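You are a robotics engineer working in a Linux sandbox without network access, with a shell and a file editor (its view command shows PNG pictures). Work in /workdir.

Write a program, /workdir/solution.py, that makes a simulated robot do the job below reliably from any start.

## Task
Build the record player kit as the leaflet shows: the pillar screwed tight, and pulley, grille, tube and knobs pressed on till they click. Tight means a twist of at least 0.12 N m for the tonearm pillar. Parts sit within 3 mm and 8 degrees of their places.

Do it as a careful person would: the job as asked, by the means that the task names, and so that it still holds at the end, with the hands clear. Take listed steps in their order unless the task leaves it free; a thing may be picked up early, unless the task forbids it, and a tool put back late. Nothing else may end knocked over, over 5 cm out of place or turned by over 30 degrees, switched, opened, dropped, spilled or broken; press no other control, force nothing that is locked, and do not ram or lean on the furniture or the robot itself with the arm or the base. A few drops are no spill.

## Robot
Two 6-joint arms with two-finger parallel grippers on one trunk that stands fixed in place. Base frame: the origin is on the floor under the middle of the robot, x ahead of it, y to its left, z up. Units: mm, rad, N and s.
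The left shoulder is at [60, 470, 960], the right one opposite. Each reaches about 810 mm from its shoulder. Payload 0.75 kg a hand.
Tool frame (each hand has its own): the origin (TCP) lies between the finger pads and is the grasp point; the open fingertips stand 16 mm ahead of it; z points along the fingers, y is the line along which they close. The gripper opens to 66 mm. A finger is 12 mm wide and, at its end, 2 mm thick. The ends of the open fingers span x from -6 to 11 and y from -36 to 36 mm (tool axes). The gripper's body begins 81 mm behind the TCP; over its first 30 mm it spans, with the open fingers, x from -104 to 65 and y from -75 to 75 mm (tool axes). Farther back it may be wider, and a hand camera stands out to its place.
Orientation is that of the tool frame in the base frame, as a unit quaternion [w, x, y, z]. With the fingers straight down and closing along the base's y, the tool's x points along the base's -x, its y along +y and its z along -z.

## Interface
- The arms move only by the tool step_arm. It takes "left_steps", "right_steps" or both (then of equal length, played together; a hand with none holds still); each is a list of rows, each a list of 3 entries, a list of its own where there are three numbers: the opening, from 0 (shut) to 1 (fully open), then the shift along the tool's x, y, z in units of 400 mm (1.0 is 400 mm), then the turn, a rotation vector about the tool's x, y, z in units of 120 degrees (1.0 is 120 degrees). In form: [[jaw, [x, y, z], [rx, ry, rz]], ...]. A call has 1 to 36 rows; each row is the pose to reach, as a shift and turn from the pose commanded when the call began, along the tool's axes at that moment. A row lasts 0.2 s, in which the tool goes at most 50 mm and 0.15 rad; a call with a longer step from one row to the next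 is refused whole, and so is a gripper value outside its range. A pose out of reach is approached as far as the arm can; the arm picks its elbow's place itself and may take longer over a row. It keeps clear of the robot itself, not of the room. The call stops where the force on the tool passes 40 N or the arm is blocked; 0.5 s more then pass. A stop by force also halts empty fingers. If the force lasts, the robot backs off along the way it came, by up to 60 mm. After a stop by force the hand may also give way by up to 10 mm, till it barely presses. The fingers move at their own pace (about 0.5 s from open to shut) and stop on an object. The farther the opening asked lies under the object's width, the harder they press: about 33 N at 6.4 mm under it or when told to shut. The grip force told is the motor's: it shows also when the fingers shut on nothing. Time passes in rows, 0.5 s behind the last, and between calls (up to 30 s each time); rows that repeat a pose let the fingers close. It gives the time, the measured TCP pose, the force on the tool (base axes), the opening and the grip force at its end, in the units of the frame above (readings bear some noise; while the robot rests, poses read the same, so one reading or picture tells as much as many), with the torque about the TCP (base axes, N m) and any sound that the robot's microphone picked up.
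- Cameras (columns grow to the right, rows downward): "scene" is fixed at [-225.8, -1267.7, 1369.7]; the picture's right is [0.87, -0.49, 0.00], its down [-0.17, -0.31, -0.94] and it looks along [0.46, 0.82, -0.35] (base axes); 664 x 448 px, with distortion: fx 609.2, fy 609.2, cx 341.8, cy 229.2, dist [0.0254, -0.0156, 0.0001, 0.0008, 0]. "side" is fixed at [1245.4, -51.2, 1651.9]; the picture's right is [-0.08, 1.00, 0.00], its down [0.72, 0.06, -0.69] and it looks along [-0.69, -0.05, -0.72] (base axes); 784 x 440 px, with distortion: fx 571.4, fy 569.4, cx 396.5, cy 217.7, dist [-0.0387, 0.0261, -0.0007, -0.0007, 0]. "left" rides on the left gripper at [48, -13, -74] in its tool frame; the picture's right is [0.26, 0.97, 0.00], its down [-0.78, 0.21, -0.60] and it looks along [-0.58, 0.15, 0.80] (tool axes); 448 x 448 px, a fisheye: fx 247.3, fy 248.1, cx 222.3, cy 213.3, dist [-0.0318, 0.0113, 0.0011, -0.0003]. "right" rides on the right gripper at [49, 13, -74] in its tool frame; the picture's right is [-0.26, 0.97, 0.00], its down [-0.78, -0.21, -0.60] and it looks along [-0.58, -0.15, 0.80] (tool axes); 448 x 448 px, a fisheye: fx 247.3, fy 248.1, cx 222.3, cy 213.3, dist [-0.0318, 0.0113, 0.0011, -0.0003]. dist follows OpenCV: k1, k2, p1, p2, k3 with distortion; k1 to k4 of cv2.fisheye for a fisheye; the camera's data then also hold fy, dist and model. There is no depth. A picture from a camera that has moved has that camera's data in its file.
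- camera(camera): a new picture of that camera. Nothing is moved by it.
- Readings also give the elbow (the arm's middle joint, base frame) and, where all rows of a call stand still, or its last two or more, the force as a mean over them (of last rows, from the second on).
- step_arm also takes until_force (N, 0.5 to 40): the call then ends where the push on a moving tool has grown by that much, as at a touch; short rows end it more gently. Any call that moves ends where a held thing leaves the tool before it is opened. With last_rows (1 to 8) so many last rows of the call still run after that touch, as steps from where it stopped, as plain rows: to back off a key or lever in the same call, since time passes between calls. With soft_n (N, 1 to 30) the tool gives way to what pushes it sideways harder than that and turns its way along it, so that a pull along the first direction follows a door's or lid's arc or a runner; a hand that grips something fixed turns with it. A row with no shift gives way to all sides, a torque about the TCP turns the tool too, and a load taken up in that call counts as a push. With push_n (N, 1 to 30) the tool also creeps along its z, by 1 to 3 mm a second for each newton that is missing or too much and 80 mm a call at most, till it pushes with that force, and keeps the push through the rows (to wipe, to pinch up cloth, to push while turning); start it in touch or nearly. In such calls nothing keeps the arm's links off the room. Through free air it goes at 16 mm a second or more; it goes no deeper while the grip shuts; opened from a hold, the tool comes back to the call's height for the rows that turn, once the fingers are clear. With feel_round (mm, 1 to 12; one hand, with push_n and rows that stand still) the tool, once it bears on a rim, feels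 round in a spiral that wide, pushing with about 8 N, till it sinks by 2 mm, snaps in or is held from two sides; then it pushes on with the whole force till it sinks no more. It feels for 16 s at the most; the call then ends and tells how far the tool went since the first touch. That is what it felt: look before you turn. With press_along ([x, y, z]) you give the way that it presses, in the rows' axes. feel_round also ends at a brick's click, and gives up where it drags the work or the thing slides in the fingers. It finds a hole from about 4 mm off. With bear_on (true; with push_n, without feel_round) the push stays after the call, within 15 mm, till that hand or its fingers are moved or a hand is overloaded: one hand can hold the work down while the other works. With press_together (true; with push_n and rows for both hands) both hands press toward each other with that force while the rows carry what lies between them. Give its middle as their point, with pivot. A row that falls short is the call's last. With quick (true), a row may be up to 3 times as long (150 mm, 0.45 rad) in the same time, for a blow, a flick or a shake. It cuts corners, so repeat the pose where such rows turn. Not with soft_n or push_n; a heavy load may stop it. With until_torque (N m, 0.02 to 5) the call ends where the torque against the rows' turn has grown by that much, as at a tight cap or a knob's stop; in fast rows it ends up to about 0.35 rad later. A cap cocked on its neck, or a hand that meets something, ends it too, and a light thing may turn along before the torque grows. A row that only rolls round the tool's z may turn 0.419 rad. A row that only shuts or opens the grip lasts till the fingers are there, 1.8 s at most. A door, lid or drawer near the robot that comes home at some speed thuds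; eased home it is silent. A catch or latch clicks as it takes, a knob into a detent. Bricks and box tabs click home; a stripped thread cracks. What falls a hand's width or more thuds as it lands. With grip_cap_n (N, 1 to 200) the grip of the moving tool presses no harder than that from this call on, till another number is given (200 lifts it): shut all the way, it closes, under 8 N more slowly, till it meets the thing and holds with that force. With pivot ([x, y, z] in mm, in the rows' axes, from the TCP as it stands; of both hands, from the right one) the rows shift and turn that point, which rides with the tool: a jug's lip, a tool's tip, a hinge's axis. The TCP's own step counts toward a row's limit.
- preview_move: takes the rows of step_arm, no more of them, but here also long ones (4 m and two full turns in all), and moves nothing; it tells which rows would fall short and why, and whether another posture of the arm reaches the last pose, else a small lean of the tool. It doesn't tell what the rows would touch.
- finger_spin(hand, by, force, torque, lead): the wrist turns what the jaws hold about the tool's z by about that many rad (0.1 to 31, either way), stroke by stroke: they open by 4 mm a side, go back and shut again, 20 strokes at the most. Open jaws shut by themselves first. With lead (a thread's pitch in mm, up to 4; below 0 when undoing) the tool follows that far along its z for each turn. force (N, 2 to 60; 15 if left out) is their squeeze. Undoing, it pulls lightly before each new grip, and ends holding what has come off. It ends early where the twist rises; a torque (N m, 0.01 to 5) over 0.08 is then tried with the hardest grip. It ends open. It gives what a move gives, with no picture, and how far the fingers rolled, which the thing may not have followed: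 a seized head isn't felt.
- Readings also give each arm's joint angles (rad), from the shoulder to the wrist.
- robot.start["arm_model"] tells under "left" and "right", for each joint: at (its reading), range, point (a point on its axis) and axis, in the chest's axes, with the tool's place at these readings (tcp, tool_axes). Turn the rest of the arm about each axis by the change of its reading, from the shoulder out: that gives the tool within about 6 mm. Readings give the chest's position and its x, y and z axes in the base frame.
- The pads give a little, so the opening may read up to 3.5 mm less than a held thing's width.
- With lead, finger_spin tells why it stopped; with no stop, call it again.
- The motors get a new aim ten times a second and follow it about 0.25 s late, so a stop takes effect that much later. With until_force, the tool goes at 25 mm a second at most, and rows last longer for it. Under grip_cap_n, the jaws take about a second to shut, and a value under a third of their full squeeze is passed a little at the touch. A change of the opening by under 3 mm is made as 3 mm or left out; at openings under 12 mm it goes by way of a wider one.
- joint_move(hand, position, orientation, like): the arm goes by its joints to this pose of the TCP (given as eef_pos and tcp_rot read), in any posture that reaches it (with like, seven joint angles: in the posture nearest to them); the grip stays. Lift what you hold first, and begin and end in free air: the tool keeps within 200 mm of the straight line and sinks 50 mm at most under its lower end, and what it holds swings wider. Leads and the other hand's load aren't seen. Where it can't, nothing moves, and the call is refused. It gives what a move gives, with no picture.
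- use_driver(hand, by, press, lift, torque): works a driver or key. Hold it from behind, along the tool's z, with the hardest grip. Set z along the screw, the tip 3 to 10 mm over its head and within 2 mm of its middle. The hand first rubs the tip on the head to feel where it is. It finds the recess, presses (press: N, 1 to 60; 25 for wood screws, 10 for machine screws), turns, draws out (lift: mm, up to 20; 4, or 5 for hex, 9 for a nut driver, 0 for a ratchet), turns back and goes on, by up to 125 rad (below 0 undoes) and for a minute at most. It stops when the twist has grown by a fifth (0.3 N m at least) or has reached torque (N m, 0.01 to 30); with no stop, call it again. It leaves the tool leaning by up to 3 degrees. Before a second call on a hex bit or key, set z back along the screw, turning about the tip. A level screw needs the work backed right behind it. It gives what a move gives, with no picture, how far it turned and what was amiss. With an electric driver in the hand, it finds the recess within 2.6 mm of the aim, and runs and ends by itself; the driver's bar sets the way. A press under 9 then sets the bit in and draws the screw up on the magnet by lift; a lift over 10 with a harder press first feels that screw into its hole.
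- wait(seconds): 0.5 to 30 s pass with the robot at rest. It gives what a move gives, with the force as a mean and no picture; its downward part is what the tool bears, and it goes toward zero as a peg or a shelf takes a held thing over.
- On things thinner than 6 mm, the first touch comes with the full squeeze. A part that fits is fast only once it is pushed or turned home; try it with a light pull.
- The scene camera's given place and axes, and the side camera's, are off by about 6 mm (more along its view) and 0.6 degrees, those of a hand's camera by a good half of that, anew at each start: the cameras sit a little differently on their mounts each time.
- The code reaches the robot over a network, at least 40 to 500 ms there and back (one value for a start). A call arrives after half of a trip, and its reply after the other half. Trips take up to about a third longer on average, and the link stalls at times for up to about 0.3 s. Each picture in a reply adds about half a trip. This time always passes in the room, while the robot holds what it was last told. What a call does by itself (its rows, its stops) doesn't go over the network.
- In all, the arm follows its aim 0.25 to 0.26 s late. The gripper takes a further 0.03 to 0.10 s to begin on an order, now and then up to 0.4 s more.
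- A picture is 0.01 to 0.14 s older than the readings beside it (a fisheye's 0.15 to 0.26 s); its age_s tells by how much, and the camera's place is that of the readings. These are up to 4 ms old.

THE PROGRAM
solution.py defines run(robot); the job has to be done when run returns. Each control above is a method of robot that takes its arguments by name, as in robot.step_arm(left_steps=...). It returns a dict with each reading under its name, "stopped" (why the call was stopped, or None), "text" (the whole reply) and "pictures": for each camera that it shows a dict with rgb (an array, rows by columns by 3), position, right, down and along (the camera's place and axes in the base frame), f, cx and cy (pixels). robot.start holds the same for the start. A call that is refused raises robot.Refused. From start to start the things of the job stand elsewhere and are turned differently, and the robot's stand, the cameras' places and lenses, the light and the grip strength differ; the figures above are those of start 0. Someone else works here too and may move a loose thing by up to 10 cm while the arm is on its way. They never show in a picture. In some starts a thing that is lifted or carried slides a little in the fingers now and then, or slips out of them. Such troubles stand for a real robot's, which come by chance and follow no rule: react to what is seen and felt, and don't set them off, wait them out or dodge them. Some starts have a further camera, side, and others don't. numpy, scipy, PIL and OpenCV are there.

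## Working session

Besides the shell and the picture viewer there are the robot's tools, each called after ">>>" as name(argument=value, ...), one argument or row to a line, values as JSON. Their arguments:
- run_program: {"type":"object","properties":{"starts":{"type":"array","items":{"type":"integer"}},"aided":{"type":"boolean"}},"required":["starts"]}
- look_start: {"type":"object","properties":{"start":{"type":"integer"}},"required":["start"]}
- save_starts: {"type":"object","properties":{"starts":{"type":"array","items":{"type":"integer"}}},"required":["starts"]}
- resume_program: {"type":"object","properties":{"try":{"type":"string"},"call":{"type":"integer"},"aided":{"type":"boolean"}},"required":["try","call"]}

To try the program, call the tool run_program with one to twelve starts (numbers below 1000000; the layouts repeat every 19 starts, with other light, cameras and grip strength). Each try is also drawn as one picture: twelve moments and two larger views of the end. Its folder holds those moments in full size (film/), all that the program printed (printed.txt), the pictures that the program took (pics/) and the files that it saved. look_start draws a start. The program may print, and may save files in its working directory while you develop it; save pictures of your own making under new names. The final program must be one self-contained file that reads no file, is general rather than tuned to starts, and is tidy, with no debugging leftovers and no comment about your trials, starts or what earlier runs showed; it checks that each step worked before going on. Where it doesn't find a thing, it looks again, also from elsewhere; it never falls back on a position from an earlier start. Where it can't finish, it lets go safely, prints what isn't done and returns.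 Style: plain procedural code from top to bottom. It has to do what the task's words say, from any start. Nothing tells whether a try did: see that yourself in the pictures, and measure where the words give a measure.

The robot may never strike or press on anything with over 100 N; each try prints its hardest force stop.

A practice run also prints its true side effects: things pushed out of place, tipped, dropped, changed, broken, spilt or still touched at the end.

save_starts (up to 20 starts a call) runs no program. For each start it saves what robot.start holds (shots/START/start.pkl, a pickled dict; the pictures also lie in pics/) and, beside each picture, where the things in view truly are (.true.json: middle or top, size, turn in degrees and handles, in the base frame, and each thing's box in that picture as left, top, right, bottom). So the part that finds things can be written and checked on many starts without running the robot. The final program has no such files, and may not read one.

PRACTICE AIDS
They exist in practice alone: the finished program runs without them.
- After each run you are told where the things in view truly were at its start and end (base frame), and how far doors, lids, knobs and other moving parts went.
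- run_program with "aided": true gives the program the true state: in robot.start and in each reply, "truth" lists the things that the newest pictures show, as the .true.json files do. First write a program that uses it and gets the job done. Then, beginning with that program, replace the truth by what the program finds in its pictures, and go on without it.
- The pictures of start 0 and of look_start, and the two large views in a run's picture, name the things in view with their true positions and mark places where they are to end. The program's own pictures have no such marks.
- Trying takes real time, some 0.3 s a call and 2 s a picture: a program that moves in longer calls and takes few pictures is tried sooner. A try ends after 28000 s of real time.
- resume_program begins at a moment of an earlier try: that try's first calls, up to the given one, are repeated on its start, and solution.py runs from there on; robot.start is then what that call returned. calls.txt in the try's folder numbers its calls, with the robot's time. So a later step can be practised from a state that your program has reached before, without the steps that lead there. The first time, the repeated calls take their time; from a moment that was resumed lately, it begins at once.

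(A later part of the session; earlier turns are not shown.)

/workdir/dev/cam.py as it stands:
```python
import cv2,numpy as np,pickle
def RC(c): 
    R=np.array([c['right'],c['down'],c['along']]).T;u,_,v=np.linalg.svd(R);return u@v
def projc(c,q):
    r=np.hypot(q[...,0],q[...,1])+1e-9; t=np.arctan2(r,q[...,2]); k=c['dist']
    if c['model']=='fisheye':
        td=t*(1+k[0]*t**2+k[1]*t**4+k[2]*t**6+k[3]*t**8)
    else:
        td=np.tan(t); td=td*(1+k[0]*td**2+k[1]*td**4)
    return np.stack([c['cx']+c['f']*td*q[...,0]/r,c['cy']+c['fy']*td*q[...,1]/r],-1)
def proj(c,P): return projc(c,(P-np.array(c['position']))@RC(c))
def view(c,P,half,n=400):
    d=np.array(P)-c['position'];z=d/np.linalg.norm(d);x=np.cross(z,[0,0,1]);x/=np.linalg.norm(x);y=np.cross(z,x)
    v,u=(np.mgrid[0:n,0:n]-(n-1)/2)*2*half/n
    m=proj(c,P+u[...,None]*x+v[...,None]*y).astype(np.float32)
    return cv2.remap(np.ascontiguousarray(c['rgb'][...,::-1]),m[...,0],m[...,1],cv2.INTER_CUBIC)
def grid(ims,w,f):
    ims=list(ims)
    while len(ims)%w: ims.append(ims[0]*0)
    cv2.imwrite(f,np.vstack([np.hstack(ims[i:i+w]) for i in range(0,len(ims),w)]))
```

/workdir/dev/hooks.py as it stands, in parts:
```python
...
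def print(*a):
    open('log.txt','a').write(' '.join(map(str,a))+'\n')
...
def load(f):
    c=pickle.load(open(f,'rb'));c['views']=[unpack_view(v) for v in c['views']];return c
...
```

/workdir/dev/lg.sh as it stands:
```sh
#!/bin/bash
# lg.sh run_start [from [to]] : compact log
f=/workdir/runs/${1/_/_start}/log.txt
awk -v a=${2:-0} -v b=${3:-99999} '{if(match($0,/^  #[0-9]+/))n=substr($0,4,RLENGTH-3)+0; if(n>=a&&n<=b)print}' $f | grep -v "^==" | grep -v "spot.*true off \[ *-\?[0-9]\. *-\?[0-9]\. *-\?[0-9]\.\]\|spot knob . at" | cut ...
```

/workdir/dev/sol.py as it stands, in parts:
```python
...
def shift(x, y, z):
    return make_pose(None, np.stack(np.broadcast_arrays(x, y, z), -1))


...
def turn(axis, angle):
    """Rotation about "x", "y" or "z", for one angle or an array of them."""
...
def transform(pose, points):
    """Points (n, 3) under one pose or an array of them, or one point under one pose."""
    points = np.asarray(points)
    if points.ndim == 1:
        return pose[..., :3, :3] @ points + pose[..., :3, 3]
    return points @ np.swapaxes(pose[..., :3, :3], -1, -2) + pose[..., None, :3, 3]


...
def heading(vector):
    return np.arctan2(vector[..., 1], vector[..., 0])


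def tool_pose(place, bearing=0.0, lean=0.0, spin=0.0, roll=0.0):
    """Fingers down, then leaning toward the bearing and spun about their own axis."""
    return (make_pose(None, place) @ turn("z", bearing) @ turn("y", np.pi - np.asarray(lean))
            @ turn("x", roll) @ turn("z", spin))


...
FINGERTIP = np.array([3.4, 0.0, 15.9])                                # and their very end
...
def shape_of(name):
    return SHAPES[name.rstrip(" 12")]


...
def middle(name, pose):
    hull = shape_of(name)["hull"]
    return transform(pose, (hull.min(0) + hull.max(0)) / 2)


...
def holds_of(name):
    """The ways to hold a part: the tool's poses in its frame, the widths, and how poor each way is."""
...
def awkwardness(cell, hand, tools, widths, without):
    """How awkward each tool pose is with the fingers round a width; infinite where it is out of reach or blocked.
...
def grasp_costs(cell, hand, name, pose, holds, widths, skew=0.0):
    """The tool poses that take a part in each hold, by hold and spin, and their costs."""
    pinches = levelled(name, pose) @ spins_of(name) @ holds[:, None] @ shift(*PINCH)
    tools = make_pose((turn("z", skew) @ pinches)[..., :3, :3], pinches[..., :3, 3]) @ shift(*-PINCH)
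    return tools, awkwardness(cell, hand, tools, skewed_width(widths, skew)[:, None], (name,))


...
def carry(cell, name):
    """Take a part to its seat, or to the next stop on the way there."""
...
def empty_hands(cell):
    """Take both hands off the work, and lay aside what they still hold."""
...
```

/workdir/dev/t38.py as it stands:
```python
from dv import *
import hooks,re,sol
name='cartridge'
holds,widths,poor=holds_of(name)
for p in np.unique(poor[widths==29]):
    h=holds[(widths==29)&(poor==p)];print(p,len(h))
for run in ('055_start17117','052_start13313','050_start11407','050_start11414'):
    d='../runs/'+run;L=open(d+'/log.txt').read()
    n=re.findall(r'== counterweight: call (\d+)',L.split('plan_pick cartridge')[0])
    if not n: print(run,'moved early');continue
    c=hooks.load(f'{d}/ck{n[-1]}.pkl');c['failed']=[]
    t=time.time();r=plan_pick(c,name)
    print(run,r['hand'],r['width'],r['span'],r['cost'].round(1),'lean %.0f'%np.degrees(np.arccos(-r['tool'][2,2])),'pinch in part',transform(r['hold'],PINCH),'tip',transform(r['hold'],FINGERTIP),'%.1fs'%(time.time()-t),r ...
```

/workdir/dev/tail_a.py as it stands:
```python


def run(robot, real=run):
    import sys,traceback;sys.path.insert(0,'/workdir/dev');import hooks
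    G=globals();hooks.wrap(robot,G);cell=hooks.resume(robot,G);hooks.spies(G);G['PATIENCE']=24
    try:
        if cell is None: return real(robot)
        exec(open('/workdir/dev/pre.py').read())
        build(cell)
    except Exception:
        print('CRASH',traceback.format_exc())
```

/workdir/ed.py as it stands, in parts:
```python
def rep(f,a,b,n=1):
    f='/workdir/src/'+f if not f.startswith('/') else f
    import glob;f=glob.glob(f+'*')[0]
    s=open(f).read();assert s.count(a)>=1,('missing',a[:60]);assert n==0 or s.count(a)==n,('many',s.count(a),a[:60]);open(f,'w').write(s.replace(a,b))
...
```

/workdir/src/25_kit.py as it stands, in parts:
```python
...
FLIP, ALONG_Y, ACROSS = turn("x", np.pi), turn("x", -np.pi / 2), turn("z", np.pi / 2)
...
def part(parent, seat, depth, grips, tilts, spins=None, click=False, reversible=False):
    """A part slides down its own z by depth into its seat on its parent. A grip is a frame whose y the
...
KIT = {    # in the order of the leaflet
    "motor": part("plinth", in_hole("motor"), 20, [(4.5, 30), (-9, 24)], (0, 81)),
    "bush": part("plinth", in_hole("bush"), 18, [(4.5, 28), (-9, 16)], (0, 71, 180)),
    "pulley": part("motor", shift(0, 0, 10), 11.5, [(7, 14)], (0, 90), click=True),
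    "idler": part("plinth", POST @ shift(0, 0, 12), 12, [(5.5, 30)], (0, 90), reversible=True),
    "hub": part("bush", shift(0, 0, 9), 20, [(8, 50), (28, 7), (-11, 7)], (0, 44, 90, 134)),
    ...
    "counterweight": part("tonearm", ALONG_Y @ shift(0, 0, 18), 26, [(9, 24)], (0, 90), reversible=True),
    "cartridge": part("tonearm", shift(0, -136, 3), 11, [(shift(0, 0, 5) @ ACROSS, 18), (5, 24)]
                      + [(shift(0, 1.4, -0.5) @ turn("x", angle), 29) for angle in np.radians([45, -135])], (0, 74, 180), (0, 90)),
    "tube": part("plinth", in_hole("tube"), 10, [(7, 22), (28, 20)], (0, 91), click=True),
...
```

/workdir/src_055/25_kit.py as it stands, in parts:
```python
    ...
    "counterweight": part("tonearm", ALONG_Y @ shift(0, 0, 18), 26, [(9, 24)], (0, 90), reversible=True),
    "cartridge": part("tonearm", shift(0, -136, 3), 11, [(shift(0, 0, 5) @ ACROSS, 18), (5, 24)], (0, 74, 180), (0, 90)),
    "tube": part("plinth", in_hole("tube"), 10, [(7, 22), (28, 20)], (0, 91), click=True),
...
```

```bash
cd /workdir/dev && export OMP_NUM_THREADS=1 && cat > t39.py <<'E'
from dv import *
import hooks,re,sol
np.set_printoptions(precision=1)
name='cartridge'
c=hooks.load('../runs/055_start17117/ck1202.pkl');c['failed']=[]
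P=c['poses'][name];H=transform(P,shape_of(name)['hull']);print(H.min(0),H.max(0),middle(name,P))
print({k:v[:3,3].round() for k,v in c['poses'].items() if k not in c['fitted']})
holds,widths,poor=holds_of(name)
for w in (24,29):
  for skew in (-1,-.7,-.35,0,.35,.7,1):
    t,k=grasp_costs(c,'right',name,P,holds[widths==w],widths[widths==w],skew);k=k+poor[widths==w][:,None]
    i=np.unravel_index(k.argmin(),k.shape);print(w,skew,k.min().round(1),np.degrees(heading(t[i][:3,1])).round(),np.degrees(np.arcsin(t[i][2,1])).round(),np.degrees(np.arccos(-t[i][2,2])).round(),transform(t[i],FINGERTIP))
M=middle(name,P)
for tip in (742,745,748):
  print('tip',tip)
  for hd in range(43,150,15):
    leans=np.radians(np.arange(15,62,5))
    t=np.array([tool_pose([M[0],M[1],tip],np.radians(hd-90),leans,s)@shift(*-FINGERTIP) for s in (0,np.pi)])
    print(hd,awkwardness(c,'right',t,np.array([29]),(name,)).min(0))
E
python3 t39.py
```

```text
[ 701.6 -327.6  739.9] [ 730.4 -298.   763.3] [ 718.3 -314.8  749.9]
{'robot': array([0., 0., 0.]), 'plinth': array([312., -30., 780.]), 'left tray': array([547., 276., 746.]), 'leaflet': array([730., -11., 740.]), 'right tray': array([ 554., -344.,  746.]), 'knob 1': array([ 501., -386.,  746.]), 'knob 2': array([ 404., -276.,  745.]), 'cartridge': array([ 718., -313.,  750.]), 'grille': array([ 593., -437.,  746.]), 'speaker': array([ 668., -437.,  760.]), 'tube': array([ 651., -335.,  758.])}
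24 -1 inf 151.0 11.0 106.0 [ 717.3 -301.   753.5]
24 -0.7 inf 168.0 11.0 106.0 [ 715.7 -300.3  753.5]
24 -0.35 inf -172.0 11.0 106.0 [ 713.6 -300.2  753.5]
24 0 inf -152.0 11.0 106.0 [ 711.7 -300.8  753.5]
24 0.35 inf -132.0 11.0 106.0 [ 710.  -302.   753.5]
24 0.7 7.3 68.0 -11.0 52.0 [ 717.9 -308.   750. ]
24 1 inf -95.0 11.0 106.0 [ 708.4 -305.4  753.5]
29 -1 inf 105.0 20.0 93.0 [ 723.2 -309.6  750.2]
29 -0.7 inf 122.0 20.0 93.0 [ 722.4 -308.   750.2]
29 -0.35 inf 142.0 20.0 93.0 [ 721.  -306.5  750.2]
29 0 inf 162.0 20.0 93.0 [ 719.1 -305.6  750.2]
29 0.35 inf -178.0 20.0 93.0 [ 717.1 -305.4  750.2]
29 0.7 1.6 111.0 3.0 33.0 [ 719.  -311.2  747.9]
29 1 1.4 -52.0 -3.0 33.0 [ 721.1 -310.   746.8]
tip 742
43 [inf inf inf inf inf inf inf inf inf inf]
58 [inf inf inf inf inf inf inf inf inf inf]
73 [inf inf inf inf inf inf inf inf inf inf]
88 [inf inf inf inf inf inf inf inf inf inf]
103 [inf inf inf inf inf inf inf inf inf inf]
118 [inf inf  4. inf inf inf inf inf inf inf]
133 [inf inf inf inf inf inf inf inf inf inf]
148 [inf inf inf inf inf inf inf inf inf inf]
tip 745
43 [inf inf inf inf inf inf inf inf inf inf]
58 [inf inf inf inf inf inf 7.2 inf inf inf]
73 [inf inf inf inf inf inf inf inf inf inf]
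88 [inf inf inf inf inf inf inf inf inf inf]
103 [inf inf  5. inf inf inf inf inf inf inf]
118 [inf inf 2.9 1.9 3.  inf inf inf inf inf]
133 [inf inf inf inf inf inf inf inf inf inf]
148 [inf inf inf inf inf inf inf inf inf inf]
tip 748
43 [inf inf inf inf inf inf inf inf inf inf]
58 [inf inf inf inf inf inf 5.6 5.3 inf inf]
73 [inf inf inf inf inf inf inf inf inf inf]
88 [inf inf inf inf inf inf inf inf inf inf]
103 [inf inf 3.2 3.8 inf inf inf inf inf inf]
118 [inf inf 2.4 1.9 2.7 3.7 5.  inf inf inf]
133 [inf inf inf inf inf inf inf 3.7 inf inf]
148 [inf inf inf inf inf inf inf inf inf inf]
```

```bash
cd /workdir && export OMP_NUM_THREADS=1 && cp src_055/25_kit.py src/ && python3 - <<'E'
from ed import *
rep('25','''    "cartridge": part("tonearm", shift(0, -136, 3), 11, [(shift(0, 0, 5) @ ACROSS, 18), (5, 24)], (0, 74, 180), (0, 90)),''',
'''    "cartridge": part("tonearm", shift(0, -136, 3), 11, [(shift(0, 0, 5) @ ACROSS, 18), (5, 24)]
                      + [(shift(6, 0, -0.5) @ turn("x", angle), 22) for angle in np.radians([90, -90])], (0, 74, 180), (0, 90)),''')
E
./build.sh dev/tail_a.py; cd dev; sed -i 's/==29/==22/g' t38.py; python3 t38.py
```

```text
0.1 96
0.25 92
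0.7999999999999999 92
2.1 92
055_start17117 right 22 22.0 8.1 lean 37 pinch in part [ 7.1 -1.1 -0.5] tip [ 2.3  2.5 -0.5] 2.2s plan_pick cartridge right w24/43 pitch 22 lean 52 cost 9.0 at [ 718. -315.  750.] t74 true off [-3.  5.  0.] t73
052_start13313 right 22 22.0 8.7 lean 40 pinch in part [ 9.2  2.4 -0.5] tip [ 5.  -1.9 -0.5] 2.2s plan_pick cartridge right w24/30 pitch 120 lean 45 cost 12.6 at [ 744. -314.  748.] t75 true off [-4. -4. -0.] t74
050_start11407 left 24 24.0 4.7 lean 2 pinch in part [1.4 0.  5.4] tip [-4.5  0.   4.7] 2.9s plan_pick cartridge left w24/24 pitch 75 lean 2 cost 4.7 at [264. 184. 748.] t74 true off [-0.  2. -0.] t74
050_start11414 right 18 18.0 2.5 lean 44 pinch in part [-0.  -2.   8.5] tip [0.  0.2 2.9] 0.1s plan_pick cartridge right w18/18 pitch 30 lean 44 cost 1.5 at [ 622. -189.  751.] t74 true off [-2. -6. -0.] t74
```

```bash
cd /workdir && export OMP_NUM_THREADS=1 && sed -i 's/(shift(6, 0, -0.5) @ turn("x", angle), 22)/(shift(4, 0, -0.5) @ turn("x", angle), 22)/' src/25_kit.py && ./build.sh dev/tail_a.py; cd dev; python3 t38.py | tail -4; cp pre.py pre_std.py; cat > pre.py <<'E'
_seats={'plinth':cell['poses']['plinth']}
for _n,_k in KIT.items(): _seats[_n]=_seats[_k['parent']]@_k['seat']
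cell['poses']['tonearm']=_seats['tonearm']
try:
    carry(cell,'cartridge')
except Setback as e:
    print('Setback',e);empty_hands(cell)
G['STEPS']=G['STEPS'][:2]
E
tail -3 ../runs/055_start17117/calls.txt | cut -c1-200; sed -n 292,297p ../runs/055_start17117/calls.txt | cut -c1-200
```

```text
055_start17117 right 22 22.0 8.9 lean 37 pinch in part [ 5.1 -1.1 -0.5] tip [ 0.3  2.5 -0.5] 2.2s plan_pick cartridge right w24/43 pitch 22 lean 52 cost 9.0 at [ 718. -315.  750.] t74 true off [-3.  5.  0.] t73
052_start13313 right 22 22.0 10.1 lean 40 pinch in part [ 8.4  3.3 -0.5] tip [ 3.1  0.5 -0.5] 2.1s plan_pick cartridge right w24/30 pitch 120 lean 45 cost 12.6 at [ 744. -314.  748.] t75 true off [-4. -4. -0.] t74
050_start11407 left 24 24.0 4.7 lean 2 pinch in part [1.4 0.  5.4] tip [-4.5  0.   4.7] 2.9s plan_pick cartridge left w24/24 pitch 75 lean 2 cost 4.7 at [264. 184. 748.] t74 true off [-0.  2. -0.] t74
050_start11414 right 18 18.0 2.5 lean 44 pinch in part [-0.  -2.   8.5] tip [0.  0.2 2.9] 0.1s plan_pick cartridge right w18/18 pitch 30 lean 44 cost 1.5 at [ 622. -189.  751.] t74 true off [-2. -6. -0.] t74
2888 4763.6 s step_arm
2889 4764.1 s camera
2890 4770.4 s step_arm
292 540.7 s step_arm
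293 542.7 s step_arm
294 543.8 s joint_move
295 548.5 s step_arm
296 549.6 s step_arm
297 550.0 s camera
```

>>> resume_program(
  try="055_start17117",
  call=294,
  aided=true,
)

```text
start 17117: the program ran to its end; ended at 593 s after 31 calls; force stops 0; side effects: none; picture: runs/056_start17117/film.png
truly, at the start (base frame, mm): player plinth middle [550.0, -30.0, 772.0], turned -90.0 degrees; brass bearing bush middle [404.0, 379.0, 759.0], turned -4.0 degrees; small motor middle [638.0, 137.0, 761.0], turned -13.0 degrees; rubber idler wheel middle [515.0, -433.0, 751.0], turned -90.0 degrees; drive hub middle [432.0, 325.0, 770.0], turned -160.0 degrees; turntable platter middle [591.0, 283.0, 765.0], turned 3.0 degrees; singles adapter middle [406.0, -468.0, 750.0], turned -165.0 degrees; forked arm rest middle [590.0, -310.0, 782.0], turned -90.0 degrees; tonearm middle [560.0, -247.0, 757.0], turned -110.0 degrees; counterweight middle [515.0, -308.0, 758.0], turned -90.0 degrees; pickup cartridge middle [715.0, -310.0, 750.0], turned 151.0 degrees; small speaker middle [665.0, -433.0, 758.0], turned -90.0 degrees; motor pulley middle [692.0, -228.0, 753.0], turned 95.0 degrees; tonearm pillar middle [550.0, -352.0, 758.0], turned 141.0 degrees; speaker grille middle [590.0, -433.0, 753.0], turned -90.0 degrees; amplifier tube middle [670.0, -335.0, 757.0], turned 47.0 degrees
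truly, at the end (base frame, mm): player plinth middle [308.0, -26.0, 772.0], turned -84.0 degrees; brass bearing bush middle [404.0, 379.0, 759.0], turned -4.0 degrees; small motor middle [532.0, 176.0, 761.0], turned 81.0 degrees; rubber idler wheel middle [515.0, -433.0, 751.0], turned -90.0 degrees; drive hub middle [432.0, 325.0, 770.0], turned -160.0 degrees; turntable platter middle [591.0, 283.0, 765.0], turned 3.0 degrees; singles adapter middle [406.0, -468.0, 750.0], turned -165.0 degrees; forked arm rest middle [590.0, -310.0, 782.0], turned -90.0 degrees; tonearm middle [560.0, -247.0, 757.0], turned -110.0 degrees; counterweight middle [515.0, -308.0, 758.0], turned -90.0 degrees; pickup cartridge middle [276.0, -294.0, 751.0], turned 111.0 degrees; small speaker middle [665.0, -433.0, 758.0], turned -90.0 degrees; motor pulley middle [692.0, -228.0, 753.0], turned 95.0 degrees; tonearm pillar middle [550.0, -352.0, 758.0], turned 141.0 degrees; speaker grille middle [590.0, -433.0, 753.0], turned -90.0 degrees; amplifier tube middle [670.0, -335.0, 757.0], turned 47.0 degrees
```

```bash
cd /workdir && ls runs | tail -2; cat runs/056*/log.txt | cut -c1-200; dev/lg.sh 055_17106 700 1226 | cut -c1-420 | head -70
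```

```text
055_start17118
056_start17117
resume /workdir/runs/055_start17117/ck294.pkl 294 0.3
  #294 plan_pick cartridge right w22/22 pitch 90 lean 37 cost 8.9 at [ 718. -315.  750.] t74
  #310 grasp seen 0.54 miss [-0.5 -0.4  2. ] width 22.8
  #311 plan_put stop [ 282. -295.] lean 47
  #315 held 0.43 moved [ 0.  -0.7  1.4] w 22.8 tilt 74/75
#706 grasp seen 0.29 miss [0.2 -0.6 0 ] width 12.9; #707 put stop [314 431] lean 45; #709 ; #709 HOLD w 0.0 grip 14 force 23.0 at [493 95.6 902.2] stopped INJECTED: the held thing left the tool; 
Setback: the pulley is not held as it should be; 
#715 locate_plinth [368.1 -30.1] yaw 164.3; 
#726 candidates pulley [0.28]; #739 examine pulley 0.20; #739 spot pulley at [557 18 747] t90 off [-5 11 0] t90; 
#739 pick pulley left w14/14 pitch 60 lean 33 cost 3.5 at [557 18 747] t90 off [-5 11 0] t90; 
Setback: the pulley is not where it was; 
#745 locate_plinth [368.1 -30.5] yaw 164.1; 
#810 candidates pulley [0.26]; #825 examine pulley 0.31; #825 spot pulley at [559 18 747] t89 off [-7 11 0] t90; 
#825 pick pulley left w14/14 pitch 60 lean 33 cost 4.5 at [559 18 747] t89 off [-7 11 0] t90; 
Setback: the pulley is not where it was; 
#832 locate_plinth [368.4 -31.3] yaw 164.4; 
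#909 candidates pulley [0.26]; #925 examine pulley 0.32; 
#925 pick pulley left w14/14 pitch 60 lean 30 cost 7.0 at [556 20 745] t90 off [-4 9 2] t90; 
Setback: the pulley is not where it was; 
#932 locate_plinth [367.9 -28.7] yaw 164.3; 
#1008 candidates pulley [0.21]; #1022 examine pulley 0.27; #1022 spot pulley at [558 18 747] t90 off [-6 11 0] t90; 
#1022 pick pulley left w14/14 pitch 60 lean 33 cost 6.4 at [558 18 747] t90 off [-6 11 0] t90; 
Setback: the fingers missed the pulley; 
#1039 locate_plinth [363.5 -25.4] yaw 166.5; 
#1115 candidates pulley [0.21]; #1129 examine pulley 0.26; #1129 spot pulley at [559 18 751] t86 off [-7 11 -4] t90; 
#1129 pick pulley left w14/14 pitch 113 lean 26 cost 6.4 at [559 18 751] t86 off [-7 11 -4] t90; 
Setback: the fingers missed the pulley; 
#1150 locate_plinth [361.7 -25.2] yaw 167.0; #1226 spot pulley at [557 17 747] t89 off [-6 12 0] t90; Not done: pulley, idler, hub, platter, adapter, rest, pillar, tonearm, counterweight, cartridge, tube, speaker, grille, knob 1, knob 2; 
```

```bash
cd /workdir && export OMP_NUM_THREADS=1; grep "spot" runs/055_start17106/log.txt | head -20 | cut -c1-110; ls runs/055_start17106/ | grep "^v" | tr -d 'v.pkl' | sort -n | awk '$1>735&&$1<746 || $1>1020&&$1<1040 || $1>1127 && $1<1150' | xargs; cat dev/sv.py; grep -E "^#(102[3-9]|103[0-6]) " runs/055_start17106/trace.txt | cut -c1-220
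```

```text
  #139 spot platter at [612. 269. 765.] t1 true off [-12.  11.   0.] t0
  #139 spot adapter at [ 412. -242.  752.] t0 true off [-0.  6. -1.] t0
  #139 spot idler at [ 510. -442.  752.] t1 true off [ 5.  9. -1.] t0
  #139 spot motor at [422. 125. 755.] t81 true off [-9.  6.  0.] t81
  #139 spot bush at [481. 204. 758.] t3 true off [-11.   8.   1.] t0
  #139 spot knob 1 at [ 494. -355.  754.] t0
  #139 spot knob 2 at [ 458. -410.  754.] t0
  #139 spot cartridge at [ 538. -374.  758.] t0 true off [ 3. 10.  0.] t0
  #153 spot hub at [476. 319. 770.] t43 true off [-14.   7.   0.] t44
  #167 spot grille at [ 585. -444.  754.] t1 true off [ 5. 11. -1.] t0
  #167 spot tonearm at [ 547. -255.  763.] t1 true off [ 0. 10.  1.] t0
  #167 spot rest at [ 588. -321.  781.] t0 true off [ 2. 11.  1.] t0
  #180 spot pulley at [ 712. -348.  747.] t88 true off [ 2. 15.  0.] t90
  #180 spot speaker at [ 670. -419.  758.] t3 true off [ 4. 13. -0.] t2
  #180 spot tube at [ 741. -304.  751.] t91 true off [ 2. 15.  0.] t92
  #219 spot pillar at [ 631. -309.  758.] t91 true off [ 5. 14. -1.] t90
  #219 spot counterweight at [ 647. -350.  758.] t90 true off [ 3. 13.  0.] t63
  #265 spot cartridge at [248.  -6. 750.] t75 true off [-5.  3.  1.] t74
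  #307 spot cartridge at [249. -10. 750.] t91 true off [-5.  3.  2.] t90
  #346 spot cartridge at [295. 248. 751.] t77 true off [-12.   3.  -0.] t74
736 739 742 745 1022 1025 1039 1129 1133
# sv.py run call[r] ... : show logged views with overlays (r: raw); -z zoom on the pinch
from dv import *
import hooks
def get(run,n):
    "the last logged view at or before call n"
    F=glob.glob(f'/workdir/runs/{run}*/v*.pkl' if '_' not in run else f'/workdir/runs/{run.replace("_","_start")}/v*.pkl');N=lambda f:int(f.split('/v')[-1][:-4])
    d=pickle.load(open(max([f for f in F if N(f)<=int(n)],key=N),'rb'));return hooks.unpack_view(d['view']),d['cell'],d['truth']
if __name__=='__main__':
    ims=[];A=[a for a in sys.argv[1:] if a[0]!='-'];run=A[0];z='-z' in sys.argv
    for a in A[1:]:
        if '_' in a: run=a;continue
        v,c,T=get(run,a.rstrip('r'));arm=c[v['hand']]
        items=[(shape_of(n),p) for n,p in c['poses'].items() if n not in('robot','leaflet') and length(p[:3,3]-v['pose'][:3,3])<350]
        if arm['held']: items.append((shape_of(arm['held']),v['tool']@arm['held pose']))
        im=draw(v,[] if a.endswith('r') else items,2.2 if z else 1,False);im=im[150:550,290:690].copy() if z else im[:385].copy()
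        cv2.putText(im,a,(3,14),0,.5,(0,255,255),1);ims.append(im)
    grid(ims,min(4,len(ims)),'/workdir/v/a.png')
#1023 l n13 daim [ 112.7  -35.2  482.5 -324.6 -731.2 1495.2] dq [ 101.1  -38.6  476.5 -321.6 -736.1 1486.1] lead [ 4.8 15.3 10.1  3.1  2.8  2.4] F [0.4, -0.9, 2.9] w 66.1
#1024 l n1 daim [0. 0. 0. 0. 0. 0.] dq [ 0.8 -0.2  1.1 -4.5 -1.7  4.5] lead [ 4.  15.5  9.   7.6  4.5 -2.1] F [-0.3, -0.9, 1.6] w 66.1
#1026 l n4 daim [-18.8  62.6 -79.9  45.5  -4.  -77.9] dq [ -6.   58.2 -66.1  46.5  -5.4 -70.9] lead [-8.8 20.4 -4.8  6.4  6.  -9. ] F [-5.8, 4.4, 2.7] w 23.1
#1027 l n1 daim [ 0.  -0.   0.5 -6.5 10.   0. ] dq [ -1.    0.1  -2.5   2.3   5.1 -11.7] lead [-7.8 20.3 -1.8 -2.4 10.9  2.7] F [-2.1, 2.3, 0.7] w 23.1
#1028 l n1 daim [ 0.  -0.   0.5 -3.9 10.   0. ] dq [ 0.5  1.3 -4.2 -0.2  6.4 -4.6] lead [-8.3 19.   2.9 -6.2 14.5  7.3] F [-1.2, 2.2, 1.1] w 23.1
#1029 l n1 daim [ 0.  -0.   0.5 -4.2 10.   0. ] dq [  3.4   0.2  -1.2 -18.5   5.6  13. ] lead [-11.7  18.7   4.7   8.3  18.8  -5.8] F [4.1, -2.2, 0.8] w 23.4
#1030 l n1 daim [ 0.   0.   0.5 -4.1 10.   0. ] dq [ -0.1  -0.9  -2.    9.5   9.7 -16.1] lead [-11.6  19.6   7.1  -5.4  19.1  10.3] F [2.7, -1.1, 1.1] w 23.4
#1031 l n1 daim [ 0.   0.   0.4 -6.7 10.   0. ] dq [-0.2  0.1 -1.1  1.   2.7 -5.6] lead [-11.3  19.5   8.7 -13.2  26.4  15.9] F [3.0, -0.1, 0.2] w 23.4
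#1032 l n1 daim [ -0.9  18.1 -21.   -4.3  13.1  -2.6] dq [  3.3   8.  -20.7 -11.5  27.4   8.8] lead [-15.5  29.8   8.4  -5.9  11.9   4.5] F [-2.8, 5.9, 7.2] w 23.1
#1033 l n2 daim [0. 0. 0. 0. 0. 0.] dq [-11.1   0.6  -5.7  -6.5  -2.9  -2.4] lead [-4.4 29.3 14.1  0.6 14.9  6.8] F [1.6, -0.6, 6.3] w 0.0
#1034 l n2 daim [0. 0. 0. 0. 0. 0.] dq [ 6.8  1.7  1.  -3.2  1.7  8.6] lead [-11.2  27.6  13.1   3.8  13.2  -1.8] F [1.4, 0.7, 7.2] w 10.1
#1035 l n6 daim [  17.8 -177.5  183.1  -18.3  -12.    30.8] dq [   8.5 -139.8  191.9  -12.   -11.5   24.4] lead [ -1.9 -11.7   3.9  -2.5  12.3   4.6] F [6.2, -4.8, -1.9] w 10.1
#1036 l n18 daim [-226.3 -534.2  249.9   91.5  770.6 1612.7] dq [-222.6 -572.4  254.3   88.   772.9 1613.6] lead [-5.7 19.1 -0.3  2.   5.7  4.2] F [0.4, 0.1, 2.1] w 65.8
```

```bash
cd /workdir/dev && export OMP_NUM_THREADS=1; rm -f ../v/a.png; python3 sv.py 055_17106 742 742r 1025 1133
```

```text
(no output)
```

View /workdir/v/a.png

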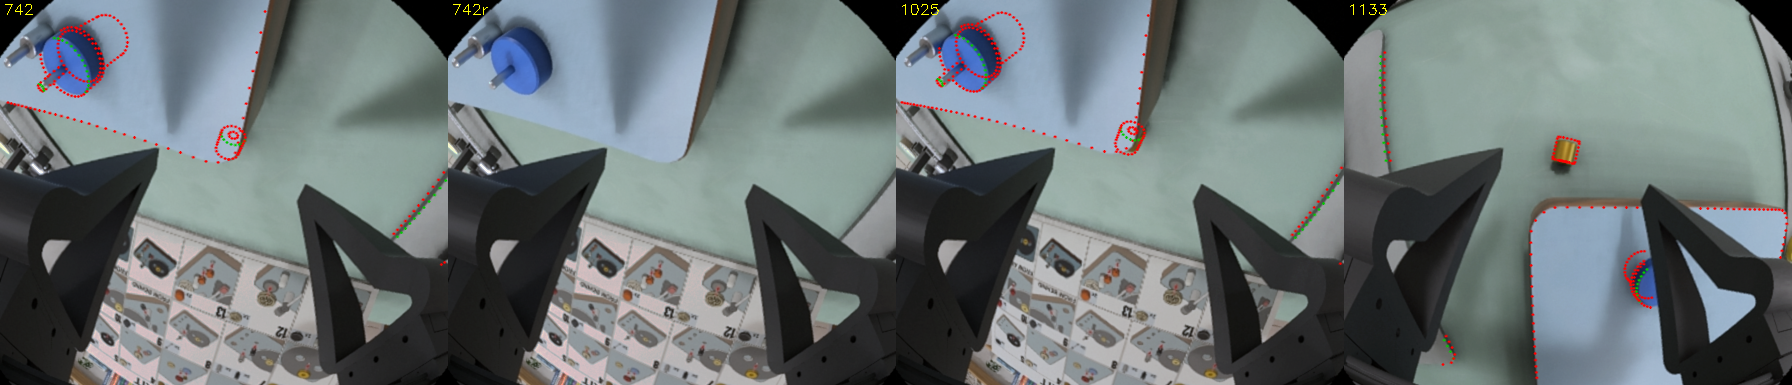

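```bash
cd /workdir && export OMP_NUM_THREADS=1; grep -n "def hidden" -A22 src/*.py | cut -d- -f3- ; cat src/45_finding.py
```

```text
src/30_vision.py:80:def hidden(solids, eye, points):
    """Which points lie behind one of the solids."""
    frames = inverse(solids["frame"])
    start = transform(frames, points + 1.5 * unit(eye - points))
    ray = transform(frames, np.atleast_2d(eye)) - start + 1e-9
    half = solids["half"][:, None] - 0.25
    enter = np.maximum(((-np.sign(ray) * half - start) / ray).max(-1), 0)
    leave = np.minimum(((np.sign(ray) * half - start) / ray).min(-1), 1)
    nearest = np.clip(-dot(start[..., :2], ray[..., :2]) / dot(ray[..., :2], ray[..., :2]), enter, leave)
    return ((enter < leave) & (gaps_within(solids, start + nearest[..., None] * ray) < -0.2)).any(0)


def facing(table, eye):
    """Which samples of a shape face the eye (one or an array of eyes), and which lie on its silhouette."""
    sight = eye[..., None, :] - table["point"]
    if table.dtype == SKIN:
        front = dot(unit(sight), table["out"]) > 0.3
        return front, front
    one, other = dot(sight, table["face"]) > 0, dot(sight, table["other face"]) > 0
    return (one != other) | (one & other & table["sharp"]), one != other


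def in_sight(view, shape, kind, pose, blockers):


# ---------------------------------------------------------------- finding things

SURE = 0.45                               # a score at which a search needs to go no further
CLEAR = 0.3                               # a score below which a find needs a closer look
LIKELY = 0.14                             # a score below which a part counts as not seen
EXPECTED = 0.09                           # the same for a part at the place where it should be
FAINT = 0.04                              # a score below which a find isn't worth a closer look
PERCH = {"platter": 14, "tonearm": 8}     # how high these parts lie on their holders
KNOBS = ("knob 1", "knob 2")              # parts whose ends differ only by a bore
EVEN_ENDED = ("pulley", "idler", "adapter", "counterweight")    # parts whose two ends look the same
# Parts whose ends differ only in their pins: the distances from the body's middle to the flat end
# and to the middle of the ball-shaped end, and the radius of that ball.
PINS = {"hub": (28, 28, 4.0), "pillar": (33, 34, 2.5)}


def shape_of(name):
    return SHAPES[name.rstrip(" 12")]


def obstacles(cell, without=()):
    """The solids of all things whose poses are known."""
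    return np.concatenate([NO_SOLIDS] + [placed(shape_of(name)["solids"], pose)
                                         for name, pose in cell["poses"].items() if name not in without])


def near(solids, place, distance):
    return solids[gaps(solids, place[None])[:, 0] < distance]


def middle(name, pose):
    hull = shape_of(name)["hull"]
    return transform(pose, (hull.min(0) + hull.max(0)) / 2)


def radius_of(name):
    return length(shape_of(name)["hull"] - middle(name, HERE)).max()


def set_down(name, poses, place, floor):
    """These poses of a part, shifted so that it lies on a floor at a place."""
    lowest = transform(poses, shape_of(name)["hull"])[..., 2].min(-1)
    return make_pose(None, np.c_[(place - middle(name, poses))[:, :2], floor - lowest]) @ poses


def flipped(name, pose):
    """The pose of a part that is turned end for end about the middle of its body."""
    body = shape_of(name)["solids"]["frame"][0]
    return pose @ body @ FLIP @ inverse(body)


def floor_at(cell, places):
    """The height of the table, tray, plinth or platter under a place or an array of them."""
    floors = np.full(np.shape(places)[:-1], TABLE)
    for name in {*TRAYS, "plinth", "platter"} & cell["poses"].keys():
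        body = placed(SHAPES[name]["solids"][:1], cell["poses"][name])
        height = body["frame"][0, 2, 3]
        over = gaps(body, np.reshape(places, (-1, 3)) * [1, 1, 0] + height * UP).reshape(floors.shape) < 0
        floors = np.maximum(floors, over * (height + body["half"][0, 2]))
    return floors


def over_table(cell, places, margin):
    """Which places lie within the table's ends."""
    return np.abs(places[..., 1] - np.mean([cell["poses"][tray][1, 3] for tray in TRAYS])) < 600 - margin


def best_views(views, place, radius, count, blockers=NO_SOLIDS):
    """The views that show a place best, from different sides."""
    sights = np.array([view["pose"][:3, 3] for view in views]) - place
    worth = np.array([sample(view["free"], project(view, np.vstack([ring_round(place, radius), place]))).mean() ** 3 for view in views])
    worth *= np.minimum(unit(sights)[:, 2], 0.8) ** 2 / length(sights) / (1 + hidden(blockers, place + sights, place + 0 * sights))
    chosen = []
    while len(chosen) < count and worth.max() > 0.0004:
        chosen.append(worth.argmax())
        worth *= np.minimum(length(unit(sights) - unit(sights[chosen[-1]])) / 0.5, 1)
    return [views[index] for index in chosen]


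def resting_poses(name, place, floor, tilts):
    """The ways in which a part may lie at a place with these tilts."""
    step = min(0.3, 7 / radius_of(name))
    poses = []
    for tilt in tilts:
        yaws = spaced(0, 2 * np.pi, step / max(np.sin(tilt), 0.01) if KIT[name]["round"] else step)
        poses += [turn("z", yaws) @ turn("y", tilt) @ turn("z", spin) for spin in KIT[name]["spins"][:None if tilt else 1]]
    return set_down(name, np.concatenate(poses), place, floor)


def at_rest(name, pose):
    """Whether a part has a tilt at which it rests on a level floor."""
    return np.abs(np.arccos(np.clip(pose[2, 2], -1, 1)) - KIT[name]["tilts"]).min() < 0.06


def gliding(name, pose, tilt, height):
    """The information in a pose that is free to glide and swivel, and known so well in tilt and height."""
    lever = np.eye(6)
    lever[3:, :3] = np.cross(middle(name, HERE), np.eye(3))
    lever = np.kron(np.eye(2), pose[:3, :3]) @ lever
    return lever.T @ stiffness([tilt, tilt, 0.3], [8, 8, height]) @ lever


def likely_places(cell, name, views):
    """Where the views show the part's main finish and some edges, off the things that are known, and how strongly."""
    body = shape_of(name)["solids"][0]
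    finish = body["finish"]
    known = [transform(pose, shape_of(other)["hull"][::2]) for other, pose in cell["poses"].items()
             if other != name and other in (*KIT, "leaflet")]
    field = FIELD + np.maximum(floor_at(cell, FIELD) - TABLE - TRAY_HEIGHT, 0)[..., None] * UP
    alike, busy, total = np.zeros((3,) + field.shape[:2], np.float32)
    for view in views:
        unknown = view["free"].copy()
        for hull in known:
            if transform(inverse(view["pose"]), hull)[:, 2].min() > 0:
                cv2.fillConvexPoly(unknown, cv2.convexHull(project(view, hull).astype(np.int32)), 0)
        pixels, sight = project(view, field), view["pose"][:3, 3] - field
        weight = sample(cv2.erode(unknown, np.ones((5, 5))), pixels) * (150 * sight[..., 2] / dot(sight, sight)) ** 3
        contrast = cv2.morphologyEx(view["rgb"], cv2.MORPH_GRADIENT, np.ones((5, 5)))
        alike += weight * likeness(sample(view["rgb"], pixels), finish, 1 if finish in (METAL, CREAM) else 0)
        busy += weight * np.clip(sample(contrast, pixels).max(-1) / 0.15 - 0.4, 0, 1)
        total += weight
    heat = np.prod([cv2.GaussianBlur(layer / (total + 0.05), (0, 0), max(1.8, body["half"].max() / 10)) for layer in (alike, busy)], 0)
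    beside_furniture = gaps(obstacles(cell, KIT), FIELD.reshape(-1, 3)).min(0).reshape(heat.shape) < 7
    heat *= over_table(cell, FIELD, 15) / (1 + beside_furniture)
    others = obstacles(cell, (name, *TRAYS, "plinth"))
    while heat.max() > 0.02:
        place = field.reshape(-1, 3)[heat.argmax()]
        taken = len(near(others, place, 2)) > 0
        if not taken:
            yield place, heat.max()
        heat[length(field - place) < (10 if taken else max(26, body["half"].max()))] = 0


def judge(cell, name, views, pose):
    """How well the views bear out a part at a pose. It must not float, run into other things, or borrow their outlines."""
    shape, centre = shape_of(name), middle(name, pose)
    others, body = near(obstacles(cell, (name,)), centre, 150), shape["solids"][:1]
    core = transform(pose, 0.75 * shape["hull"][gaps(body, shape["hull"])[0] < 0.1] + 0.25 * body["frame"][0, :3, 3])
    room = np.minimum(gaps(others, core).min(0, initial=9), core[:, 2] + 2 - TABLE)
    lookalikes = others[(others["finish"] == PAPER) | (others["finish"] == GREY) & (others["half"][:, 0] < 50) & (pose[2, 2] < 0.97)]
    borrowed = np.mean([hidden(lookalikes, core + 50 * unit(core - view["pose"][:3, 3]), core) for view in views])
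    floating = transform(pose, shape["hull"])[:, 2].min() - floor_at(cell, centre) - PERCH.get(name, 0)
    natural = abs(floating) < 2 and at_rest(name, pose)
    return (agreement(views, shape, pose, others) * np.clip(1 - 4 * np.mean(room < -1) - 0.8 * borrowed, 0, 1)
            * np.interp(floating + PERCH.get(name, 0) / 2, [-12, -7, 14, 28], [0, 1, 1, 0]) * (1 if natural else 0.85))


def still_there(cell, name, views):
    """Whether the views show a loose part about where it was."""
    pose, shape = cell["poses"][name], shape_of(name)
    others = near(obstacles(cell, (name,)), middle(name, pose), 150)
    return agreement(views, shape, refine(views, shape, pose, stiffness(0.02, 1.5), others)[0], others) > EXPECTED


def best_of(cell, name, views, poses):
    return max(((judge(cell, name, views, pose), pose) for pose in poses), key=lambda found: found[0])


def bore_shown(views, pose, blockers):
    """How strongly the views speak for a bore in a knob's underside, or against it. A bore may look dark or bright."""
    points, proof = transform(pose, np.vstack([ring_round(0 * UP, 2), ring_round(0 * UP, 6.5)])), 0.0
    for view in views:
        eye, pixels = view["pose"][:3, 3], project(view, points)
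        if sample(view["free"], pixels).mean() > 0.85 and not hidden(blockers, eye, points).any():
            bore, face = sample(view["rgb"], pixels)[:, 0].reshape(2, -1)
            contrast = min(np.abs(bore / beside - 1).mean() for beside in (face, np.median(face)))
            proof += max(unit(pose[:3, 3] - eye) @ pose[:3, 2] - 0.25, 0) * min(contrast - 0.1, 0.2)
    return proof


def long_pin_shown(name, views, pose, blockers):
    """How strongly the views speak for a part's upper pin being its longer one, or against it. Something
    must stand out from the background where only that pin reaches."""
    (flat, ball, radius), body = PINS[name], placed(SHAPES[name]["solids"][:1], pose)
    frame, proof = body["frame"][0], 0.0
    for view in views:
        eye = view["pose"][:3, 3]
        sight = transform(inverse(frame), eye) - flat * UP
        across, sine = unit(np.cross(UP, sight)), length(unit(sight)[:2]) + 1e-9
        short, long = flat + (radius - 0.7) * abs(unit(sight)[2]) / sine, ball + radius / sine
        heights = np.add.outer([short - 1.2 / sine, (short + long) / 2, long + 1.2 / sine], [-0.4, 0, 0.4])
        points = heights[..., None, None] * UP + np.outer([-radius - 2, radius + 2, -0.4 * radius, 0, 0.4 * radius], across)
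        pixels, near_side = project(view, points, frame), transform(frame, points.reshape(-1, 3) + radius * unit(sight))
        if sine > 0.5 and sample(view["free"], pixels).all() and not hidden(np.concatenate([blockers, body]), eye, near_side).any():
            beside, pin = np.split(sample(view["rgb"], pixels), [2], 2)
            background = np.concatenate([beside, beside.mean(2, keepdims=True)], 2)
            within, between, beyond = length(pin[:, :, :, None] - background[:, :, None]).min(-1).mean((1, 2))
            proof += min(150 * sine ** 2 / length(sight), 1) * np.clip((2 * between - within - beyond) / (max(within, between) + 0.05), -1, 1)
    return proof


def right_way_round(name, views, pose, blockers):
    """The pose of a part or its reverse, if its bore or the tips of its pins speak for that.
    A part that stands on a pin is in its holder, which speaks for its being upright."""
    if name in KNOBS:
        return max(pose, flipped(name, pose), key=lambda way: bore_shown(views, way, blockers))
    if name not in PINS:
        return pose
    edges = SHAPES[name]["edges"]
    heights = edges["point"][:, 2]
    tips = dict(SHAPES[name], edges=edges[(heights < heights.min() + 3) | (heights > heights.max() - 3.5)])
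    return max(pose, flipped(name, pose), key=lambda way: (
        np.log(agreement(views, tips, way, blockers) + 0.01) + 0.6 * long_pin_shown(name, views, way, blockers)
        + 0.25 * way[2, 2] + 2.5 * (way[2, 2] > 0.95)))


def find_at(cell, name, views, place):
    """The best pose of a part near a place, with its score. It may rest on the floor or lean on something."""
    shape, radius, kit = shape_of(name), radius_of(name), KIT[name]
    others, floor = near(obstacles(cell, (name,)), place, radius + 80), floor_at(cell, place)
    views = best_views(views, place, radius, 4, others)
    if not views:
        return 0.0, None
    span, grain = (20, 2) if radius < 30 else (30, 2) if radius < 50 else (110, 3)
    guesses = search(views[:3], shape, resting_poses(name, place, floor + PERCH.get(name, 0), kit["tilts"]), span, grain, 3)
    poses = [refine(views, shape, guess, gliding(name, guess, 0.005, 0.1), others, (6, 4, 2, 1.5))[0] for guess in guesses]
    score, pose = best_of(cell, name, views, poses)
    guesses = [pose]
    if score < SURE:
        leaning = np.radians([22, 50, 76, 104, 130][:3 if name in EVEN_ENDED else 5] if kit["round"] else [-18, 18])
        place, span = (place, span) if span < 50 else (middle(name, pose), 40)
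        guesses += [search(views[:3], shape, resting_poses(name, place, floor + rise, tilts), span, grain, 1)[0]
                    for rise, tilts in ((1, leaning), (1 if name in PERCH else 11, kit["tilts"]))]
    poses = [pose] + [refine(views, shape, guess, stiffness(0.3, 8), others, (6, 4, 3, 2, 1.5))[0] for guess in guesses]
    return best_of(cell, name, views, poses + [flipped(name, pose) for pose in poses if kit["round"] and name not in EVEN_ENDED])


def polish(cell, name, views, pose):
    """Jog a fit that may have caught on a shadow or a highlight. Gives the best score and pose."""
    shape, centre = shape_of(name), shift(*middle(name, HERE))
    others = near(obstacles(cell, (name,)), middle(name, pose), 150)
    sizes = np.abs(shape["hull"] - centre[:3, 3]).max(0)
    spread = np.r_[np.minimum(7 / np.maximum(np.roll(sizes, 1), np.roll(sizes, 2)), 0.3), 2.5, 2.5, 2.5]
    score = judge(cell, name, views, pose)
    for _ in range(16):
        guess = pose @ centre @ from_twist(cell["dice"].normal(0, spread)) @ inverse(centre)
        score, pose = best_of(cell, name, views, [pose, refine(views, shape, guess, stiffness(0.3, 8), others, (6, 4, 3, 2, 1.5))[0]])
    return score, right_way_round(name, views, pose, others)


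def candidates(cell, name, views):
    """Poses that a part may have anywhere in the views, with their scores, the best first."""
    found, enough = [], 0.0
    for place, heat in itertools.islice(likely_places(cell, name, views), 10):
        if heat < enough:
            break
        score, pose = find_at(cell, name, views, place)
        enough = max(enough, 1.8 * score * heat) if score < SURE else np.inf
        if score > FAINT:
            found.append((score, pose))
    return sorted(found, key=lambda one: -one[0])


def find_furniture(cell, name, views, place):
    """The pose of a tray or of the leaflet, which stands level somewhere round a place."""
    shape = SHAPES[name]
    poses = shift(*place) @ turn("z", np.arange(-0.4, 0.41, 0.04))
    guess = search(best_views(views, np.array(place), 120, 6), shape, poses, 180, 6, 1)[0]
    return refine(views, shape, guess, stiffness([1e-4, 1e-4, 0.1], [10, 10, 0.01]), obstacles(cell, (name,)), (8, 5, 3, 2))[0]
```

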